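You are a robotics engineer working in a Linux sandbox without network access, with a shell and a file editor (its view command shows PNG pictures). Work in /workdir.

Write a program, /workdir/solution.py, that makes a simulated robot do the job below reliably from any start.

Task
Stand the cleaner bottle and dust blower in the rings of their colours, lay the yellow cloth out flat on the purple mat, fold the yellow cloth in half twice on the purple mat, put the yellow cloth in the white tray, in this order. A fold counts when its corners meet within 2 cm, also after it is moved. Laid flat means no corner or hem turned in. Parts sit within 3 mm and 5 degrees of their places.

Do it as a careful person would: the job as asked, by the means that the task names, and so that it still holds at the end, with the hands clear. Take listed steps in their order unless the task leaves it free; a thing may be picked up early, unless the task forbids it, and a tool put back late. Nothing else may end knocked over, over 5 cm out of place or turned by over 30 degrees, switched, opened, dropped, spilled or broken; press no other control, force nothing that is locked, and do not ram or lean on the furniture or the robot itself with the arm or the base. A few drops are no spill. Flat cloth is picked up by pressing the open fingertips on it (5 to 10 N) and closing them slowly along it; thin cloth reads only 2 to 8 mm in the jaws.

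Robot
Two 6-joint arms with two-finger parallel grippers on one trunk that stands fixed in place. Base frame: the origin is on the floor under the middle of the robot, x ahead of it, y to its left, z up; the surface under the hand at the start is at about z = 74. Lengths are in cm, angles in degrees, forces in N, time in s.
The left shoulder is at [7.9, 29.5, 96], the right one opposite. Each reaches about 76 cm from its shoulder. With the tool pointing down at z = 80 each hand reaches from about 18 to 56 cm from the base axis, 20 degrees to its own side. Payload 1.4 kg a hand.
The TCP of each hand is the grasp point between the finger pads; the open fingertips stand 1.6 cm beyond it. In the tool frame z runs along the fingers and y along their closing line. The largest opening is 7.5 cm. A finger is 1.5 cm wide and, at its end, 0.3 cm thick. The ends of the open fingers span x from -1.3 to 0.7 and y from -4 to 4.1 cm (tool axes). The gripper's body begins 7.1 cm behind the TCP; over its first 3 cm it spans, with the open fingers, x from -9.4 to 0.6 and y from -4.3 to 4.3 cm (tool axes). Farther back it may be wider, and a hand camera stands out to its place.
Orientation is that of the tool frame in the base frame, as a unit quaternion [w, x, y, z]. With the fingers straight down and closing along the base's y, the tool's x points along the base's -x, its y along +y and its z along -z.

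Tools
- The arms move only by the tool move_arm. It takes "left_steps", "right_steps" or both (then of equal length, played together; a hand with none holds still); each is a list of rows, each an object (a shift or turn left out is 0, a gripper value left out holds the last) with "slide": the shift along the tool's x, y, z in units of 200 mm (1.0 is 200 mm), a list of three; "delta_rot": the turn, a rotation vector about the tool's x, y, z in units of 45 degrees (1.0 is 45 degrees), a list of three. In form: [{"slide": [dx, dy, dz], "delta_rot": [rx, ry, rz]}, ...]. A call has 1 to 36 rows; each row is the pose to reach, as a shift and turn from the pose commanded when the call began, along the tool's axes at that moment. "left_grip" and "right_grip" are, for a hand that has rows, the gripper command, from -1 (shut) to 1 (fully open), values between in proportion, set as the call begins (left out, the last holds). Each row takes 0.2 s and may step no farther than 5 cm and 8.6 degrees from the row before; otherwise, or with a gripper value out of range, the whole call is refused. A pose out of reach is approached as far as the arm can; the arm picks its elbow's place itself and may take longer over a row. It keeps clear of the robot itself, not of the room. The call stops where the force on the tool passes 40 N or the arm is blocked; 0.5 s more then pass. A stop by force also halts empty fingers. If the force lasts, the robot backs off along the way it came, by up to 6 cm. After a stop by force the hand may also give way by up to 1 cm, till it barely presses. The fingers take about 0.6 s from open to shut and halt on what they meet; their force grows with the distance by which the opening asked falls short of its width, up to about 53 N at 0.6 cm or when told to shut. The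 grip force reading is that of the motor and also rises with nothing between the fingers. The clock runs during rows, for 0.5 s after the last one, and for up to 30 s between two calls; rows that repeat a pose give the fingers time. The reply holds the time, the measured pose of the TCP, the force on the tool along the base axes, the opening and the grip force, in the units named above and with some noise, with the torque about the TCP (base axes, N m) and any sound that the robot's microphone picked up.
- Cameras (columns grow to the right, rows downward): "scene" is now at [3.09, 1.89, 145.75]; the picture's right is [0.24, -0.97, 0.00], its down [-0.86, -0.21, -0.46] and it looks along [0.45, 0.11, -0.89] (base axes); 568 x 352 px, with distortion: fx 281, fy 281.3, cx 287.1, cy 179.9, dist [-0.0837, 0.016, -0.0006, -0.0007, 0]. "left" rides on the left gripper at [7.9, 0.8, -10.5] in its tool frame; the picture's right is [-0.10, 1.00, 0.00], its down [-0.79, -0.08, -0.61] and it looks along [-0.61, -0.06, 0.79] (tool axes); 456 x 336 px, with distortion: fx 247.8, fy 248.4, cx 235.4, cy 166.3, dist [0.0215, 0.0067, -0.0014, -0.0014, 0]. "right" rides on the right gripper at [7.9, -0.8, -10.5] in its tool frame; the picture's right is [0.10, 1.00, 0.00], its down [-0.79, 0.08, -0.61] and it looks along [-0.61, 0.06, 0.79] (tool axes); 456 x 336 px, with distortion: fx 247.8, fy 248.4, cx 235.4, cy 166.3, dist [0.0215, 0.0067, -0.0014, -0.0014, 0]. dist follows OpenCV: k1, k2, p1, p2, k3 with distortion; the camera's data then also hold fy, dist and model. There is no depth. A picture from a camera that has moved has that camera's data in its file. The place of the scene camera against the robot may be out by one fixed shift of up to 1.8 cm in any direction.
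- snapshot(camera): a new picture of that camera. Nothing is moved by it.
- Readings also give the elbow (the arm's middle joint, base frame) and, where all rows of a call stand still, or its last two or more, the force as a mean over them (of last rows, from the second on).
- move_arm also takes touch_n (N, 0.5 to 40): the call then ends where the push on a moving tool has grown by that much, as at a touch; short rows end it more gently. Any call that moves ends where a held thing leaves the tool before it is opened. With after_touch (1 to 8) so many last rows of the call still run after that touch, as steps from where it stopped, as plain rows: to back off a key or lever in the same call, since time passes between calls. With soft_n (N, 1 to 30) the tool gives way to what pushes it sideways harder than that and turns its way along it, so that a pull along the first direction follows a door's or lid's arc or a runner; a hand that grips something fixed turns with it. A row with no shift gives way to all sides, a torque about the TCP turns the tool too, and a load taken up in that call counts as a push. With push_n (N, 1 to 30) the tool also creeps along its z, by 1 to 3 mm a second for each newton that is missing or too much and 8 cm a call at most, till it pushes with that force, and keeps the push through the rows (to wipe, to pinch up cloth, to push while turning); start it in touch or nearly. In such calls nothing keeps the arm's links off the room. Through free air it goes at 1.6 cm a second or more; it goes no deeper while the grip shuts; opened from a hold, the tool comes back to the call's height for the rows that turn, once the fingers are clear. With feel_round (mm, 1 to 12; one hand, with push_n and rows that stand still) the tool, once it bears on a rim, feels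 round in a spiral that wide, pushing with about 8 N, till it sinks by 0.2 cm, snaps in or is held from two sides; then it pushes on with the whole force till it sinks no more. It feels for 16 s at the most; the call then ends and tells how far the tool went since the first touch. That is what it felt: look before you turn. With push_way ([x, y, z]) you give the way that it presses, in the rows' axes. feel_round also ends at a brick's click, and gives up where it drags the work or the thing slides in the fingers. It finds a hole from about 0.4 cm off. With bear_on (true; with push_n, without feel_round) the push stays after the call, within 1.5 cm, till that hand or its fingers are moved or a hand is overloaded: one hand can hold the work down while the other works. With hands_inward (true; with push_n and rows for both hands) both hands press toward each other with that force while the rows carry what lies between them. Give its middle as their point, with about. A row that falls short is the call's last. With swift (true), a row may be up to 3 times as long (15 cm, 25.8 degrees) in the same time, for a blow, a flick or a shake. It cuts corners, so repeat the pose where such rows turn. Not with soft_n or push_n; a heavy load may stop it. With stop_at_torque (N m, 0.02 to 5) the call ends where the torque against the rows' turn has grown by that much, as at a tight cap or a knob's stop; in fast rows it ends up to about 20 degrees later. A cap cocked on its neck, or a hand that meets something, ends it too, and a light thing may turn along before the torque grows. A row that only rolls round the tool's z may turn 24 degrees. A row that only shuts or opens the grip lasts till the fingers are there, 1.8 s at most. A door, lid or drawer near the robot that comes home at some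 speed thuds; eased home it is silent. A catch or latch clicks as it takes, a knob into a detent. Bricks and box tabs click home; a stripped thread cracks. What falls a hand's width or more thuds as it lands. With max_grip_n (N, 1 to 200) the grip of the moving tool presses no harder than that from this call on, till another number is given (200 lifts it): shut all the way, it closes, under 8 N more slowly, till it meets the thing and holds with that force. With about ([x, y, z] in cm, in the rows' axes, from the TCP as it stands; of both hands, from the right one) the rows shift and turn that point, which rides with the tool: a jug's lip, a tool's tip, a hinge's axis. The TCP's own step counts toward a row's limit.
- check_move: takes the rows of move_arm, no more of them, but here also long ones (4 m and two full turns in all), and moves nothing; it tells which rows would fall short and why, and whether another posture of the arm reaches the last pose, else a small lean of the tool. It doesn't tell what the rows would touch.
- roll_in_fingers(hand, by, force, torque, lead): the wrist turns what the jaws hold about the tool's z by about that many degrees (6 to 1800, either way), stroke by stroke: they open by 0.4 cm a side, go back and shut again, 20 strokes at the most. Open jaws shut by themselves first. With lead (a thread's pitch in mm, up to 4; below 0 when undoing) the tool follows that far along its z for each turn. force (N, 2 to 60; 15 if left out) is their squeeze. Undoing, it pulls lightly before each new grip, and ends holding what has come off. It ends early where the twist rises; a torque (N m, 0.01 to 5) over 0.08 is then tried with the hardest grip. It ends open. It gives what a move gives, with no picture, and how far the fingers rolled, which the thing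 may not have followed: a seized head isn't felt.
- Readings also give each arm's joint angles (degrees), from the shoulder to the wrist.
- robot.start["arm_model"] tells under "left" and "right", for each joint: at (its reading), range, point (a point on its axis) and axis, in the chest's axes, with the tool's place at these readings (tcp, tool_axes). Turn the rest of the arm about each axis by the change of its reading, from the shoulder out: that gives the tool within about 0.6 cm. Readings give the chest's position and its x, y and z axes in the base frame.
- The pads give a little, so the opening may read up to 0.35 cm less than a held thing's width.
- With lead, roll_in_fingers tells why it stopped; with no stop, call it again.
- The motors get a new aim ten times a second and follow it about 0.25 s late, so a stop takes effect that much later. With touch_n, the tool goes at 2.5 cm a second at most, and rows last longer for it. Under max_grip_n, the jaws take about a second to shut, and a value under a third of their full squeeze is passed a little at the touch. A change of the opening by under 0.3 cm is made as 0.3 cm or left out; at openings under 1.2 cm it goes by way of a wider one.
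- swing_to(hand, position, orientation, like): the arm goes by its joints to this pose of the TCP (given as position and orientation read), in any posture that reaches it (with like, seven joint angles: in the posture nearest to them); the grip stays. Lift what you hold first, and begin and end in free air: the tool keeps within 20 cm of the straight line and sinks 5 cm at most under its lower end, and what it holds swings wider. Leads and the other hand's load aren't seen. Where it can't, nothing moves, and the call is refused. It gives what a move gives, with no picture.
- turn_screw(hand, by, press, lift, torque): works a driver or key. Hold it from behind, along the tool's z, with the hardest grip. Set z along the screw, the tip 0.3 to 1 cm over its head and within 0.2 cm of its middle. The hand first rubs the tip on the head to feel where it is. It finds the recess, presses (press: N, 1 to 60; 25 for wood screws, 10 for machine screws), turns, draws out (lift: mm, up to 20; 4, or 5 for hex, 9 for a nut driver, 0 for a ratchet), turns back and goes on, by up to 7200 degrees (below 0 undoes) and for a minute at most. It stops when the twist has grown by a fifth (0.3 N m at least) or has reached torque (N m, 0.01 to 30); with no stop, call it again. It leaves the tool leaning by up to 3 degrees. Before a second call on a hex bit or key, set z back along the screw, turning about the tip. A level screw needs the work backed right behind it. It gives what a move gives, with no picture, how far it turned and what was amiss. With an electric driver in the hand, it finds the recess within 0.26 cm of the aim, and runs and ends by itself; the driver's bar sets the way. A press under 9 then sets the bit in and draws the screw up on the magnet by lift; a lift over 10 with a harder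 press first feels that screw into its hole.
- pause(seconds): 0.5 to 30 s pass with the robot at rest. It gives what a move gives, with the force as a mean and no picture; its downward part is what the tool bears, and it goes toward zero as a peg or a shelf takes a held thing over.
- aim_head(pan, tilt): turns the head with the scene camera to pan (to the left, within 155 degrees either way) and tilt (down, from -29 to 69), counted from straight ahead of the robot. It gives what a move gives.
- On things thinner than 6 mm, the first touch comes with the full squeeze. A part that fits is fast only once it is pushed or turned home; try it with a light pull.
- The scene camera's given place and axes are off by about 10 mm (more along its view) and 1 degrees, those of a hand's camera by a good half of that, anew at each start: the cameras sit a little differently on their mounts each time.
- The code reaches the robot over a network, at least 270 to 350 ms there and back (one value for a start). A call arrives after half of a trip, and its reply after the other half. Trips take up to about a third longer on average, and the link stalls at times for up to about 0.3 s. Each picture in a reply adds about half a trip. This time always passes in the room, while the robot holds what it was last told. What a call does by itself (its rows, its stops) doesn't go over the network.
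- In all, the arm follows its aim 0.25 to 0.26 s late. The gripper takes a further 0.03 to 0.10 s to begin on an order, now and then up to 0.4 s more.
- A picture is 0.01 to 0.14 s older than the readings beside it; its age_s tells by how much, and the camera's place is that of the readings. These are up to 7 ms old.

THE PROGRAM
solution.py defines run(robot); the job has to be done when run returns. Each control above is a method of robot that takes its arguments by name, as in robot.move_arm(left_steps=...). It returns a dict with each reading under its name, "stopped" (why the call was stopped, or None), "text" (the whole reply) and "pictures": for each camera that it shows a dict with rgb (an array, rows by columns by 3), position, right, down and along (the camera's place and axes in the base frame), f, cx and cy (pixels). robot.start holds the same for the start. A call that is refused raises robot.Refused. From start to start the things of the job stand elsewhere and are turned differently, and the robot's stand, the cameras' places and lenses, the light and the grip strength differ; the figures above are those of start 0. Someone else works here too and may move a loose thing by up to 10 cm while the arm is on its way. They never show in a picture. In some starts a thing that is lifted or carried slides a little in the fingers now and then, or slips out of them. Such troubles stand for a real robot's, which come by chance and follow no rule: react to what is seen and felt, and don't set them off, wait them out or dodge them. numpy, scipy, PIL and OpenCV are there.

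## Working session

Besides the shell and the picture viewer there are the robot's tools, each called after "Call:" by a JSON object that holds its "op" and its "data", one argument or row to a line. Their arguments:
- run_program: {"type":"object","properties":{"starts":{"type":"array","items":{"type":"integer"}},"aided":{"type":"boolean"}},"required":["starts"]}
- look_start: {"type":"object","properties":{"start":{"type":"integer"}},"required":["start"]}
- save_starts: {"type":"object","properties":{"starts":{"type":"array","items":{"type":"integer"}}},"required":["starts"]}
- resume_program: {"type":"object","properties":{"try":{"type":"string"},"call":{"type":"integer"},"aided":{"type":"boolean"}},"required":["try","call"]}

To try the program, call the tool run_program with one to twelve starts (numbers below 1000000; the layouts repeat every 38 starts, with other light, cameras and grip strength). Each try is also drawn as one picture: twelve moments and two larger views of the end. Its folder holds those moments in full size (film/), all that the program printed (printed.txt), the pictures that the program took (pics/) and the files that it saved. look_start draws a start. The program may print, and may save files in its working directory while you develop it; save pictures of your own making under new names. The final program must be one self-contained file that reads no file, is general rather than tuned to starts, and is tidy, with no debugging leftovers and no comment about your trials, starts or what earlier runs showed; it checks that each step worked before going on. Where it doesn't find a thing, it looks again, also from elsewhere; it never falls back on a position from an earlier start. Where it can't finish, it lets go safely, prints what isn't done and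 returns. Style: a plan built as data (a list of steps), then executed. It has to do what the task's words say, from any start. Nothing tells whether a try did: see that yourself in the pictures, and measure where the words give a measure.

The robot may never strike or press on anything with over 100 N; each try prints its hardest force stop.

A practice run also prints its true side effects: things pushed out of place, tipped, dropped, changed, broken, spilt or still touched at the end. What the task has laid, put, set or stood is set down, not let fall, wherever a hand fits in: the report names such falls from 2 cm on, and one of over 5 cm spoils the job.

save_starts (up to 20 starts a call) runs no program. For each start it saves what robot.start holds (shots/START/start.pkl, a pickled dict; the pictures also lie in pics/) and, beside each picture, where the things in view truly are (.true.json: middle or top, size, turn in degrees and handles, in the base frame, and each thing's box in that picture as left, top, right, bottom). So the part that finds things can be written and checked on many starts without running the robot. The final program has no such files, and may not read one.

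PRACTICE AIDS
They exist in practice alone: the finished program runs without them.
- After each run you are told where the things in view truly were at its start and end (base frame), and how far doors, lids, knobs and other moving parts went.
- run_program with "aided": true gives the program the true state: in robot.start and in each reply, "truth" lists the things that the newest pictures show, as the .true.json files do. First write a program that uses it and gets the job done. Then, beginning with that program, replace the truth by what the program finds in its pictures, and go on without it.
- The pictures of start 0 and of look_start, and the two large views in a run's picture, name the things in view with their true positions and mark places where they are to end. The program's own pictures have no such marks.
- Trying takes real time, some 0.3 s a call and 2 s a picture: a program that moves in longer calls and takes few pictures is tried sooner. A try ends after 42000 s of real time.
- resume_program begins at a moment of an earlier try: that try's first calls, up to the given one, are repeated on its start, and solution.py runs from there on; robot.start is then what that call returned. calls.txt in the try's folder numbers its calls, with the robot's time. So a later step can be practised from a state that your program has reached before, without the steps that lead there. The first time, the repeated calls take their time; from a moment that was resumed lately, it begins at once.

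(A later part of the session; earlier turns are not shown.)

```bash
cd /workdir && ls && wc -l src/*.py dev/*.py && cat src/10_geometry.py src/20_rig.py
```

```text
__pycache__
dev
old
pics
runs
shots
solution.py
src
start0
view
   229 src/10_geometry.py
   137 src/20_rig.py
   176 src/30_survey.py
   175 src/40_things.py
   134 src/50_sheet.py
   168 src/60_job.py
   311 src/70_stand.py
   334 src/80_cloth.py
   115 src/85_fold.py
    35 src/90_plan.py
    64 dev/base.py
    70 dev/calib.py
    30 dev/calib2.py
    25 dev/cam.py
    75 dev/cl.py
    38 dev/e1.py
    22 dev/e10.py
    30 dev/e11.py
    47 dev/e12.py
    46 dev/e13.py
    13 dev/e14.py
    12 dev/e15.py
    12 dev/e16.py
     8 dev/e17.py
    13 dev/e18.py
    12 dev/e19.py
    27 dev/e2.py
    11 dev/e20.py
    16 dev/e21.py
     8 dev/e22.py
     8 dev/e23.py
    15 dev/e3.py
     1 dev/e30.py
    22 dev/e31.py
     4 dev/e32.py
    18 dev/e33.py
    35 dev/e4.py
    38 dev/e5.py
    14 dev/e6.py
    25 dev/e7.py
    26 dev/e8.py
    26 dev/e9.py
    13 dev/first.py
    19 dev/g.py
    88 dev/hooks.py
    27 dev/kin.py
    15 dev/lib.py
    80 dev/mock.py
    15 dev/mont.py
     9 dev/off.py
    14 dev/p.py
    26 dev/replay.py
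    12 dev/seq.py
    21 dev/t.py
    22 dev/t2.py
    17 dev/t3.py
    24 dev/t4.py
     9 dev/t5.py
    20 dev/t6.py
    22 dev/top.py
    78 dev/x.py
    19 dev/y.py
    14 dev/z.py
  3189 total
import collections
import math

import cv2
import numpy as np
from scipy.spatial.transform import Rotation

HANDS = ("left", "right")
UP = np.array([0.0, 0.0, 1.0])
FINGERS_DOWN = np.diag([-1.0, 1.0, -1.0])
TIP = 1.6             # the fingertips stand this far beyond the TCP
JAWS = 7.5            # largest opening

# Hue and its leeway, range of saturation, range of brightness.
COLOURS = {"purple": (266, 30, (0.2, 1), (0.1, 1)), "yellow": (48, 17, (0.28, 1), (0.06, 1)),
           "red": (2, 20, (0.4, 1), (0.08, 1)), "blue": (214, 21, (0.33, 1), (0.1, 1)),
           "pale": (0, 180, (0, 0.27), (0.25, 1)), "black": (0, 180, (0, 1), (0, 0.27))}


class Trouble(Exception):
    """A step cannot be finished."""


class Setback(Exception):
    """One attempt at a step has failed."""


# ---------------------------------------------------------------- geometry

def turn(vector):
    """Rotation matrix of a rotation vector in degrees."""
    return Rotation.from_rotvec(np.array(vector, float), degrees=True).as_matrix()


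def turn_of(matrix):
    return Rotation.from_matrix(matrix).as_rotvec(degrees=True)


def unit(v):
    v = np.asarray(v, float)
    return v / (np.linalg.norm(v, axis=-1, keepdims=True) + 1e-12)


def length(v):
    return np.linalg.norm(v, axis=-1)


def heading(degrees):
    return np.array([math.cos(math.radians(degrees)), math.sin(math.radians(degrees))])


def bearing(v):
    return math.degrees(math.atan2(v[1], v[0]))


def wrap(degrees, period=360.0):
    return (degrees + period / 2) % period - period / 2


def left_of(v):
    v = np.asarray(v, float)
    return np.stack([-v[..., 1], v[..., 0]], -1)


def at(xy, z):
    xy = np.asarray(xy, float)[..., :2]
    return np.concatenate([xy, np.broadcast_to(z, xy.shape[:-1])[..., None]], -1)


def facing(yaw, lean=0.0, roll=0.0):
    """Tool axes with the camera looking along yaw and the fingers leaning that way from straight down."""
    return turn([0, 0, yaw]) @ turn([0, -lean, 0]) @ FINGERS_DOWN @ turn([0, 0, roll])


def other(hand):
    return HANDS[hand == "left"]


class Linkage:
    """Closed-form kinematics of one arm, with its lengths taken from the arm model."""

    JOINTS = [0, 1, 3, 4, 5, 6]

    def __init__(self, model, chest):
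        points = np.array(model["point"], float)[self.JOINTS] + chest
        axes = unit(np.array(model["axis"], float)[self.JOINTS])
        self.limits = np.array(model["range"], float)[self.JOINTS]
        self.base = points[0, :2]
        self.sign = np.sign(axes[0, 2])
        self.shoulder = np.array([length(points[1, :2] - self.base), points[1, 2]])
        self.upper = length(points[2] - points[1])
        self.fore = length(points[3] - points[2])
        reading = np.array(model["at"], float)[self.JOINTS]
        out = at(heading(self.sign * reading[0]), 0)
        forearm = points[3] - points[2]
        self.crook = reading[1] + reading[2] - math.degrees(math.atan2(forearm @ out, forearm[2]))
        wrist = points[4] + axes[4] * ((points[3] - points[4]) @ axes[4])
        self.link = length(wrist - points[3])
        self.wrist = np.array(model["tool_axes"], float) @ (wrist - chest - model["tcp"])

    def chain(self, q):
        """Shoulder, elbow and both wrist joints, then the TCP and the tool axes."""
        yaw = self.sign * q[0]
        out = at(heading(yaw), 0)
        joints = [at(self.base, self.shoulder[1]) + out * self.shoulder[0]]
        pitch = q[1] + q[2] + q[3]
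        for size, angle in ((self.upper, q[1]), (self.fore, q[1] + q[2] - self.crook), (self.link, pitch)):
            joints.append(joints[-1] + size * (out * math.sin(math.radians(angle)) + UP * math.cos(math.radians(angle))))
        first, second, third = turn([[0, 0, yaw], [0, pitch - 180, 0], [self.sign * (90 - q[4]), 0, 0]])
        axes = first @ second @ third @ FINGERS_DOWN @ turn([0, 0, self.sign * q[5]])
        return np.array(joints), joints[-1] - axes @ self.wrist, axes

    def forward(self, q):
        return self.chain(q)[1:]

    def inverse(self, position, axes):
        """Joint angles for a tool pose; a negative elbow angle says that it is too far away."""
        wrist = position + axes @ self.wrist
        yaw = bearing(wrist[:2] - self.base)
        out = at(heading(yaw), 0)
        along = axes[:, 2]
        pitch = math.atan2(along @ out, along[2]) % (2 * math.pi)
        swing = math.degrees(math.asin(np.clip(along[:2] @ left_of(out), -1, 1)))
        r = length(wrist[:2] - self.base) - self.shoulder[0] - self.link * math.sin(pitch)
        z = wrist[2] - self.shoulder[1] - self.link * math.cos(pitch)
        cosine = (r * r + z * z - self.upper ** 2 - self.fore ** 2) / (2 * self.upper * self.fore)
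        bend = math.acos(min(max(cosine, -1), 1))
        shoulder = math.degrees(math.atan2(r, z) - math.atan2(self.fore * math.sin(bend), self.upper + self.fore * math.cos(bend)))
        elbow = math.degrees(bend) + self.crook - 200 * max(cosine - 1, 0)
        back = out * math.cos(pitch) - UP * math.sin(pitch)
        roll = math.degrees(math.atan2(-(back @ axes[:, 1]), back @ axes[:, 0]))
        return np.array([self.sign * yaw, shoulder, elbow, math.degrees(pitch) - shoulder - elbow,
                         90 - self.sign * swing, self.sign * roll])

    def slack(self, q):
        """Degrees left before a joint ends or the elbow is straight."""
        return min((q - self.limits[:, 0]).min(), (self.limits[:, 1] - q).min(), q[2] - self.crook - 12)


class View:
    """A picture with its camera: projects points of the room and casts rays through pixels."""

    def __init__(self, picture):
        self.rgb = np.asarray(picture["rgb"])
        self.given = (np.array(picture["position"], float),
                      Rotation.from_matrix(np.array([picture[k] for k in ("right", "down", "along")], float).T).as_matrix())
        self.position, self.axes = self.given
        self.focal = picture["f"]
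        self.lens = np.array([[picture["f"], 0, picture["cx"]], [0, picture.get("fy", picture["f"]), picture["cy"]], [0, 0, 1.0]])
        self.distortion = np.array(picture.get("dist", np.zeros(5)), float)
        self.smooth = cv2.GaussianBlur(self.rgb.astype(np.float32), (0, 0), 0.7)
        self.hue, self.saturation, self.value = cv2.split(cv2.cvtColor(self.smooth / 255, cv2.COLOR_RGB2HSV))
        self.colours = {}

    def project(self, points):
        local = (np.asarray(points, float) - self.position) @ self.axes
        x, y = np.moveaxis(local[..., :2] / np.maximum(local[..., 2:], 1e-3), -1, 0)
        r2 = np.minimum(x * x + y * y, 2.5)
        k1, k2, p1, p2, k3 = self.distortion
        gain = 1 + r2 * (k1 + r2 * (k2 + r2 * k3))
        u = x * gain + 2 * p1 * x * y + p2 * (r2 + 2 * x * x)
        v = y * gain + p1 * (r2 + 2 * y * y) + 2 * p2 * x * y
        return np.stack([u, v], -1) * self.lens.diagonal()[:2] + self.lens[:2, 2]

    def local_rays(self, pixels):
        pixels = np.asarray(pixels, float)
        if not pixels.size:
            return np.zeros((0, 3))
        flat = cv2.undistortPointsIter(pixels.reshape(-1, 1, 2), self.lens, self.distortion, None, None,
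                                       (cv2.TERM_CRITERIA_COUNT, 12, 0))
        return unit(at(flat.reshape(pixels.shape), 1.0))

    def rays(self, pixels):
        return self.local_rays(pixels) @ self.axes.T

    def on_plane(self, pixels, z):
        rays = self.rays(pixels)
        return self.position + rays * ((z - self.position[2]) / np.minimum(rays[..., 2:], -1e-3))

    def shows(self, pixels, margin=2):
        height, width = self.hue.shape
        return np.all((pixels >= margin) & (pixels <= np.array([width, height]) - 1 - margin), -1)

    def colour(self, name):
        """Which pixels have a named colour."""
        if name not in self.colours:
            hue, width, saturation, value = COLOURS[name]
            self.colours[name] = ((np.abs(wrap(self.hue - hue)) <= width) & (self.saturation >= saturation[0]) &
                                  (self.saturation <= saturation[1]) & (self.value >= value[0]) & (self.value <= value[1]))
        return self.colours[name]


def sample(image, pixels):
    """Values of an image between its pixels; zero outside of it."""
    spots = np.asarray(pixels, np.float32)
    rows = spots.reshape(-1, spots.shape[-2] if spots.ndim > 1 else 1, 2)
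    if not rows.size:
        return np.zeros(spots.shape[:-1] + image.shape[2:])
    return cv2.remap(np.asarray(image, np.float32), rows, None, cv2.INTER_LINEAR).reshape(spots.shape[:-1] + image.shape[2:])


def outlines(mask, least=100):
    found = cv2.findContours(mask.astype(np.uint8), cv2.RETR_EXTERNAL, cv2.CHAIN_APPROX_NONE)[0]
    return sorted((c[:, 0].astype(float) for c in found if cv2.contourArea(c) >= least), key=len, reverse=True)


def outward(outline, span=3):
    """Unit normals of a closed outline."""
    normals = unit(left_of(np.roll(outline, -span, 0) - np.roll(outline, span, 0)))
    return -normals * np.sign(cv2.contourArea(outline.astype(np.float32), True))


def steepest(image, pixels, normals, reach):
    """Where a grey image rises most along each normal, or a coloured one changes most, and by how much a pixel."""
    steps = np.arange(-reach - 0.5, reach + 0.51, 0.25)
    values = sample(image, pixels[:, None] + steps[:, None] * normals[:, None])
    rise = values[:, 4:] - values[:, :-4]
    if rise.ndim == 3:
        rise = length(rise)
    peak = rise.max(1)
    near = np.abs(np.arange(rise.shape[1]) - rise.argmax(1)[:, None]) < 8
    weight = np.clip(rise - 0.7 * peak[:, None], 0, None) * near
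    return pixels + normals * (weight @ steps[2:-2] / (weight.sum(1) + 1e-9))[:, None], peak


def grid(reach, step):
    """Points of a square grid round the origin."""
    ticks = np.arange(-reach, reach + step / 2, step)
    return np.stack(np.meshgrid(ticks, ticks, indexing="ij"), -1).reshape(-1, 2)


# ---------------------------------------------------------------- the robot

# Balls (x, y, z, radius in the tool's frame) that cover a finger, from its inner face on, and the rest of the hand.
FINGER_BALLS = np.array([(0, 0.15, 1, 0.6), (-1, 0.7, -2, 1.4), (-1, 1, -5.5, 1.5), (-4, 1, -5.5, 1.5), (-8, 1, -7, 1.5)])
HAND_BALLS = np.array([(-4.4, 0, -12, 4.6), (-4.4, 0, -17, 4.5), (8, 0, -11, 2.4)])
LIMB_RADII = (7.0, 5.5, 4.5)


def hand_balls(opening=JAWS):
    finger = FINGER_BALLS + [0, opening / 2, 0, 0]
    return np.vstack([finger, finger * [1, -1, 1, 1], HAND_BALLS])


def room_between(a, b):
    """The least distance between two sets of balls."""
    return (length(a[:, None, :3] - b[:, :3]) - a[:, 3:] - b[:, 3]).min()


class Arm:
    """One arm: its linkage, its calibration and the pose that it was last told."""

    def __init__(self, hand, start):
        self.hand = hand
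        self.linkage = Linkage(start["arm_model"][hand], np.array(start["chest position"], float))
        self.offsets = np.zeros(6)
        self.take(start)
        self.told = self.read
        self.adrift = False

    def take(self, reply):
        w, x, y, z = reply[self.hand + "_orientation"]
        self.read = np.array(reply[self.hand + "_position"], float), Rotation.from_quat([x, y, z, w]).as_matrix()
        self.joints = self.linkage.inverse(*self.read)
        self.gap = reply[self.hand + "_finger_gap"]
        self.force = np.array(reply.get(self.hand + "_mean force", reply[self.hand + "_ft_force"]), float)

    @property
    def pose(self):
        """Where the tool truly is."""
        return self.linkage.forward(self.joints + self.offsets)

    @property
    def goal(self):
        """Where the tool would truly be if it had followed its last command exactly."""
        return self.linkage.forward(self.linkage.inverse(*self.told) + self.offsets)

    def command_for(self, pose):
        q = self.linkage.inverse(*pose)
        if q[2] <= self.linkage.crook:
            return pose
        return self.linkage.forward(q - self.offsets)

    def slack(self, pose):
        return self.linkage.slack(self.linkage.inverse(*pose) - self.offsets)

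    def bearing_to(self, point):
        return bearing(np.asarray(point)[:2] - self.linkage.base)

    def balls(self, pose):
        """Balls that cover the whole arm when its tool has a pose."""
        joints, hand = self.linkage.chain(self.linkage.inverse(*pose))[0], hand_balls(4.5)
        limbs = [np.c_[np.linspace(a, b, 6), np.full(6, radius)] for a, b, radius in zip(joints, joints[1:], LIMB_RADII)]
        return np.vstack(limbs + [np.c_[pose[0] + hand[:, :3] @ pose[1].T, hand[:, 3]]])


def between(a, b, share):
    return a[0] + (b[0] - a[0]) * share, a[1] @ turn(turn_of(a[1].T @ b[1]) * share)


def shifted(pose, shift):
    return pose[0] + shift, pose[1]


def in_steps(starts, legs, step, twist=7.5):
    """Cuts the legs of a way into steps; a leg holds one pose for each hand."""
    rows = []
    for leg in legs:
        count = max(max(length(b[0] - a[0]) / step, length(turn_of(a[1].T @ b[1])) / twist) for a, b in zip(starts, leg))
        count = max(1, math.ceil(count))
        rows += [[between(a, b, (i + 1) / count) for a, b in zip(starts, leg)] for i in range(count)]
        starts = leg
    return rows


class Rig:
    """The robot, moved by true poses in the base frame."""

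    def __init__(self, robot):
        self.robot = robot
        self.arms = {hand: Arm(hand, robot.start) for hand in HANDS}

    def call(self, name, **arguments):
        reply = getattr(self.robot, name)(**arguments)
        if "left_position" in reply:
            for arm in self.arms.values():
                arm.take(reply)
        return reply

    def move(self, ways, step=3.5, hold=0, opening=None, exact=False, **options):
        """Moves the hands through their way points, step cm a row; says whether they got through.

        With exact, the command makes up for how far each hand now rests off its last command."""
        arms = [self.arms[hand] for hand in ways]
        ways = [way if isinstance(way, list) else [way] for way in ways.values()]
        if exact:
            ways = [[shifted(pose, np.clip(arm.goal[0] - arm.pose[0], -1, 1)) for pose in way] for arm, way in zip(arms, ways)]
        rows = in_steps([arm.goal for arm in arms], zip(*ways), step)
        rows = [[arm.command_for(pose) for arm, pose in zip(arms, row)] for row in rows + rows[-1:] * hold]
        rows = in_steps([arm.told for arm in arms], rows, 4.9, 8.4)
        for first in range(0, len(rows), 36):
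            part = rows[first:first + 36]
            arguments = dict(options)
            for arm, poses in zip(arms, zip(*part)):
                position, axes = arm.told
                arguments[arm.hand + "_steps"] = [{"slide": ((p - position) @ axes / 20).round(6).tolist(),
                                                   "delta_rot": (turn_of(axes.T @ a) / 45).round(6).tolist()} for p, a in poses]
                if opening is not None:
                    arguments[arm.hand + "_grip"] = 2 * opening / JAWS - 1
            reply = self.call("move_arm", **arguments)
            yielding = "push_n" in options or "soft_n" in options
            short = bool(reply["stopped"])
            for arm, pose in zip(arms, part[-1]):
                short |= not yielding and (length(arm.read[0] - pose[0]) > 2.5 or length(turn_of(arm.read[1].T @ pose[1])) > 8)
            for arm, pose in zip(arms, part[-1]):
                arm.told = arm.read if short or yielding or arm.adrift else pose
                arm.adrift = short or yielding
            if short:
                return False
        return True

    def grip(self, hands, opening, **options):
        """Opens or shuts fingers with the hands at rest."""
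        for hand in hands:
            options.update({hand + "_steps": [{}], hand + "_grip": 2 * opening / JAWS - 1})
        self.call("move_arm", **options)
```

```bash
cd /workdir && cat src/50_sheet.py src/60_job.py
```

```text
# ---------------------------------------------------------------- the cloth in a picture

SIDE = 35.4
DIAGONAL = SIDE * math.sqrt(2)


def own_fingers(view):
    """Mask of what a hand's own fingers and body hide from its camera."""
    mask = np.zeros(view.hue.shape, np.uint8)
    if view.name in HANDS:
        finger = np.array([(x, view.gap / 2 + y, z) for z, xs, ys in ((TIP, (-0.8, 0.7), (0, 0.4)), (-7, (-9.4, 0.7), (0, 2.4)))
                           for x in xs for y in ys])
        body = np.array([(x, y, z) for x in (-9.4, 0.7) for y in (-6.2, 6.2) for z in (-6.8, -9)])
        for part in (finger, finger * [1, -1, 1], body):
            pixels = view.project(view.hand_pose[0] + part @ view.hand_pose[1].T)
            cv2.fillConvexPoly(mask, cv2.convexHull(np.clip(pixels, -2000, 2000).astype(np.int32)), 1)
    return cv2.dilate(mask, np.ones((13, 13)))


class Sheet:
    """The outline of the cloth on the table, anticlockwise, as one picture shows it."""

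    SPACING = 0.25

    def __init__(self, view, survey, height=0.2):
        pixels = np.argwhere(view.colour("yellow"))[:, ::-1]
        x, y = survey.to_mat(view.on_plane(pixels, survey.table)).T
        mask = np.zeros(view.hue.shape, np.uint8)
        mask[pixels[:, 1], pixels[:, 0]] = (np.abs(x) < MAT[0] / 2 + 0.5) & (np.abs(y) < 53)
        patches = outlines(cv2.morphologyEx(mask, cv2.MORPH_OPEN, np.ones((3, 3))), 150)
        if not patches:
            raise Setback("the yellow cloth is not in sight")
        patches.sort(key=lambda outline: -cv2.contourArea(outline.astype(np.float32)))
        patches = [self.traced(view, pixels, survey.table + height) for pixels in patches]
        self.points, self.sure = patches[0][:, :2], patches[0][:, 2] > 0.99
        self.share = cv2.contourArea(self.points.astype(np.float32)) / SIDE ** 2
        self.borders = np.vstack([np.c_[rows[:, :2], -outward(rows[:, :2]), rows[:, 3]][rows[:, 2] > 0.99] for rows in patches])

    def traced(self, view, pixels, z):
        """Evenly spaced points of an outline, with whether each is a true edge and whether the mat lies beyond it."""
        normals = outward(pixels, 2)
        pixels = steepest(view.smooth @ np.float32([0.5, 0.5, -1]), pixels, -normals, 2)[0]
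        sure = view.shows(pixels, 4) & (sample(own_fingers(view), pixels) == 0)
        rows = np.c_[view.on_plane(pixels, z)[:, :2].clip(-150, 150), sure, sample(view.colour("purple"), pixels + 4 * normals)]
        if cv2.contourArea(rows[:, :2].astype(np.float32), True) < 0:
            rows = rows[::-1]
        along = np.cumsum(length(rows[:, :2] - np.roll(rows[:, :2], 1, 0)))
        return np.array([np.interp(np.arange(0, along[-1], self.SPACING), along, column, period=along[-1]) for column in rows.T]).T

    def extreme(self, way, near=None, within=5.0):
        """Index of the point that lies farthest along a way, of all or of those near a place."""
        reach = self.points @ way
        if near is None:
            return reach.argmax()
        close = (length(self.points - near) < within) & self.sure
        index = np.where(close, reach, -np.inf).argmax()
        if not close[np.arange(index - 2, index + 3) % len(close)].all():
            raise Setback("the yellow cloth is not where it was seen")
        return index

    def hems(self, index, span=4.0):
        """The directions in which the outline leaves one of its points."""
        steps = round(span / self.SPACING)
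        return [unit(self.points[(index + way * steps) % len(self.points)] - self.points[index]) for way in (1, -1)]

    def corner(self, index):
        """A point of the outline, the way into the cloth from it and its inner angle."""
        ahead, back = self.hems(index)
        angle = (bearing(back) - bearing(ahead)) % 360
        return self.points[index], heading(bearing(ahead) + angle / 2), angle

    def tips(self):
        """Indices of the points that stand out, the sharpest first."""
        found = []
        for index in sorted({self.extreme(heading(way)) for way in range(0, 360, 15)}, key=lambda k: max(self.corner(k)[2], 60)):
            if self.sure[index] and all(length(self.points[index] - self.points[known]) > 3 for known in found):
                found.append(index)
        return found

    def bulge(self, first, last):
        """How far the outline from one point on to another strays from their chord."""
        points = self.points[np.arange(first, first + (last - first) % len(self.points) + 1) % len(self.points)]
        return np.abs((points - points[0]) @ left_of(unit(points[-1] - points[0]))).max()

    def edge_offset(self, place, inward, reach, on_mat=False):
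        """How far inward of a place the edge runs that has the cloth on that side."""
        across, along = ((self.borders[:, :2] - place) @ np.c_[inward, left_of(inward)]).T
        near = (np.abs(across) < reach) & (np.abs(along) < 1.6) & (self.borders[:, 2:4] @ inward > 0.8)
        near &= self.borders[:, 4] >= 0.5 * on_mat
        if near.sum() < 4:
            raise Setback("the yellow cloth is not where it was seen")
        return np.median(across[near])

    def corner_near(self, place, hems, reach, on_mat=False):
        """The corner near a place from which the outline leaves along two hems, taken anticlockwise."""
        normals = np.array([left_of(hems[0]), -left_of(hems[1])])
        for far, within in ((2.5 + reach / 2, reach), (2.5, 1.2)):
            place = place + np.linalg.solve(normals, [self.edge_offset(place + far * hem, normal, within, on_mat)
                                                      for hem, normal in zip(hems, normals)])
        return place


class Quad:
    """The four straight edges that fit an outline best."""

    def __init__(self, sheet, yaw):
        box = cv2.boxPoints(cv2.minAreaRect(sheet.points.astype(np.float32)))
        yaw += wrap(bearing(box[1] - box[0]) - yaw, 90)
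        tips = sheet.points[[sheet.extreme(heading(yaw + way)) for way in (-135, -45, 45, 135)]]
        normals, offsets = [], []
        for a, b in zip(tips, np.roll(tips, -1, 0)):
            along, across = ((sheet.points - a) @ np.c_[unit(b - a), left_of(unit(b - a))]).T
            points = np.vstack([a, b, sheet.points[(np.abs(across) < 2.5) & (along > 1) & (along < length(b - a) - 1)]])
            line = cv2.fitLine(points.astype(np.float32), cv2.DIST_L1, 0, 0.01, 0.01).ravel().astype(float)
            normals.append(left_of(line[:2]) * np.sign(line[:2] @ (b - a)))
            offsets.append(normals[-1] @ line[2:])
        normals, offsets = np.array(normals), np.array(offsets)
        # Anticlockwise from the near right corner; the sides are the right, far, left and near one.
        self.corners = np.array([np.linalg.lstsq(normals[[k - 1, k]], offsets[[k - 1, k]], rcond=None)[0] for k in range(4)])
        self.sides = length(np.roll(self.corners, -1, 0) - self.corners)
        self.middle = self.corners.mean(0)
        self.left = unit(self.corners[2:].sum(0) - self.corners[:2].sum(0))
        self.ahead = -left_of(self.left)
        self.ragged = np.abs((sheet.points @ normals.T - offsets).min(1)).max()
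        self.blunt = max(length(sheet.points - corner).min() for corner in self.corners)

    def hems(self, k):
        return unit(self.corners[[(k + 1) % 4, k - 1]] - self.corners[k])

    def measures(self, depth, width, leeway):
        """Whether its sides are as long as given."""
        return np.abs(self.sides - [depth, width, depth, width]).max() < leeway


# ---------------------------------------------------------------- the job

# Poses for the survey: distance from the arm's base, bearing from the mat's middle, height, turn, lean.
LOOKS = [(30, 0, 27, 0, 15), (33, -16, 22, 60, 10), (40, 0, 29, 35, 35), (41, 8, 21, 75, 5), (50, 0, 22, 0, 30),
         (41, -8, 21, -75, 5), (40, 0, 29, -35, 35), (33, 16, 22, -60, 10), (26, 0, 21, 0, -8)]

PLATE = np.array([17.5, 42.0, 88.0])            # how far the robot's own plate reaches ahead, aside and up
ARMS_APART = 3.5                                # the robot keeps its arms this far from each other


def box_distance(beyond):
    """Distance from a box, given how far points lie beyond its faces."""
    return length(np.maximum(beyond, 0)) + np.minimum(beyond.max(-1), 0)


class Worker:
    """Moves and looks that every step of the job needs."""

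    def __init__(self, robot):
        self.rig = Rig(robot)
        self.arms = self.rig.arms
        self.survey = Survey(self.rig)
        self.poses = {}         # where the bottle and the blower were last seen
        self.tray = None        # its middle and turn

    @property
    def table(self):
        return self.survey.table

    def parked(self, hand):
        way = self.survey.mat_yaw + (42 if hand == "left" else -12)
        return at(self.arms[hand].linkage.base + 17 * heading(way), self.table + 26), facing(way)

    def park(self, *hands):
        ways = {hand: self.route(hand, self.parked(hand)) for hand in hands or HANDS
                if length(self.arms[hand].pose[0] - self.parked(hand)[0]) > 2}
        if ways:
            self.rig.move(ways, opening=JAWS)

    def in_tray(self, spot, height=TRAY_FLOOR):
        return at(self.tray[0] + turn([0, 0, self.tray[1]])[:2, :2] @ spot, self.table + height)

    def free_space(self, points, ignore):
        """Distance of each point from all on and round the table that a hand must not hit."""
        height = points[:, 2] - self.table
        x, y = self.survey.to_mat(points).T
        gaps = [MAT[0] / 2 - x, y + 52,
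                box_distance(np.c_[points[:, 0], np.abs(points[:, 1]), points[:, 2]] - PLATE)]
        gaps += [box_distance(np.c_[length(points[:, :2] - arm.linkage.base) - 7, points[:, 2] - 104]) for arm in self.arms.values()]
        if self.tray:
            x, y = ((points[:, :2] - self.tray[0]) @ turn([0, 0, self.tray[1]])[:2, :2]).T
            rim = box_distance(np.abs(np.c_[x, y]) - TRAY / 2)
            walls = np.minimum(np.abs(rim), np.maximum(np.abs(x - 8.6), rim))
            gaps.append(box_distance(np.c_[walls - 0.3, height - TRAY_RIM - 0.8]))
        for thing, (base, frame) in self.poses.items():
            if thing is not ignore:
                local = (points - base) @ frame
                gaps.append(box_distance(np.c_[length(local[:, :2]) - thing.radius, local[:, 2] - thing.height, -local[:, 2]]))
        return np.min(gaps, 0)

    def margin(self, hand, poses, ignore=None, load=None):
        """The least room, in cm, that the hand and the joints have at these poses; a load is a thing and its hold."""
        balls = [hand_balls()]
        if load:
            ignore, (base, frame) = load
            balls.append([(*(base + frame[:, 2] * level), ignore.radius) for level in np.arange(1.5, ignore.height - 1, 2.5)])
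        balls = np.vstack(balls)
        points = np.vstack([position + balls[:, :3] @ axes.T for position, axes in poses])
        may_touch = np.tile(balls[:, 2] > -3, len(poses))
        gaps = np.minimum(self.free_space(points, ignore), points[:, 2] - self.table + 2.5 * may_touch)
        arm, neighbour = self.arms[hand], self.arms[other(hand)]
        beside = neighbour.balls(neighbour.goal)
        return min((gaps - np.tile(balls[:, 3], len(poses))).min(),
                   *(min(arm.slack(pose) / 4, room_between(arm.balls(pose), beside) - ARMS_APART) for pose in poses))

    def route(self, hand, goal, load=None):
        """Way points to a pose: straight if that is clear, else over or round what stands in the way."""
        arm = self.arms[hand]
        start = arm.goal
        joints = [arm.linkage.inverse(*pose) for pose in (start, goal)]
        side = at(unit(left_of(goal[0][:2] - start[0][:2])), 0)
        enough = min(2.5, self.margin(hand, [start, goal], load=load) - 0.1)
        tried = []
        for rise, aside in [(None, 0), (0, 0), (4, 0), (0, 7), (0, -7), (8, 0), (0, 13), (0, -13), (12, 0), (6, 10), (6, -10)]:
            way = []
            for share in (0.12, 0.5, 0.88):
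                position = between(start, goal, share)[0] + side * aside * math.sin(math.pi * share) ** 0.5
                if rise is not None:
                    position[2] = max(start[0][2], goal[0][2]) + rise
                way.append((position, arm.linkage.forward(joints[0] + (joints[1] - joints[0]) * share)[1]))
            way.append(goal)
            tried.append((self.margin(hand, [row[0] for row in in_steps([start], zip(way), 3, 20)], load=load), way))
            if tried[-1][0] >= enough:
                return way
        return max(tried, key=lambda entry: entry[0])[1]

    def travel(self, hand, goal, load=None, **options):
        return self.rig.move({hand: self.route(hand, goal, load)}, **options)

    def tips(self, hand):
        """Where the fingertips of a hand were last sent, with the tool's axes."""
        position, axes = self.arms[hand].goal
        return position + TIP * axes[:, 2], axes

    def reaching(self, hand, tips):
        """The tool's pose for given fingertips, with the fingers pitched outward as far as the arm's reach demands."""
        arm = self.arms[hand]
        hinge = at(heading(arm.bearing_to(tips[0]) - 90), 0)
        tried = []
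        for pitch in range(95):
            axes = turn(hinge * pitch) @ tips[1]
            pose = tips[0] - TIP * axes[:, 2], axes
            tried.append((arm.slack(pose), pose))
            if tried[-1][0] > 7:
                break
        return max(tried, key=lambda entry: entry[0])[1]

    def sweep(self, ways, step=2.2, **options):
        """Moves the fingertips of the hands through their way points at an even pace."""
        rows = in_steps([self.tips(hand) for hand in ways], zip(*ways.values()), step, 6)
        ways = {hand: [self.reaching(hand, tips) for tips in way] for hand, way in zip(ways, zip(*rows))}
        return self.rig.move(ways, step=4.5, **options)

    def find_mat(self):
        view = self.survey.view("scene", self.rig.robot.start["pictures"]["scene"])
        for pan in (None, 0, -40, 40):
            if pan is not None:
                self.rig.call("aim_head", pan=pan, tilt=58)
                view = self.survey.look("scene")
            if self.survey.find_mat(view):
                return
        raise Trouble("the purple mat is not in sight")

    def calibrate(self):
        survey = self.survey
        self.find_mat()
        self.park()
        self.rig.call("aim_head", pan=bearing(survey.from_mat([0, 3])), tilt=60)
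        view = survey.look("scene")
        survey.find_mat(view)
        survey.add(view)
        for hand, arm in self.arms.items():
            views = []
            for reach, swing, height, twist, lean in LOOKS:
                way = arm.bearing_to(survey.mat_middle) + swing
                pose = at(arm.linkage.base + reach * heading(way), self.table + height), facing(way + twist, lean)
                if arm.slack(pose) > 2:
                    self.rig.move({hand: pose}, hold=1)
                    views.append(survey.look(hand))
                    survey.add(views[-1])
            survey.add_fingers(views)
            self.park(hand)
        if survey.solve() > 1.5:
            raise Trouble("the cameras do not agree on the mat's place")

    def overview(self):
        """A picture of the bench with both arms out of the way."""
        self.park()
        return self.survey.look("scene")

    def locate_tray(self, view):
        near = self.tray or (self.survey.from_mat([-14, 36]), self.survey.mat_yaw)
        score, middle, yaw = find_tray(view, self.table, *near)
        if score > 0.09:
            self.tray = middle, yaw
        return score > 0.09
```

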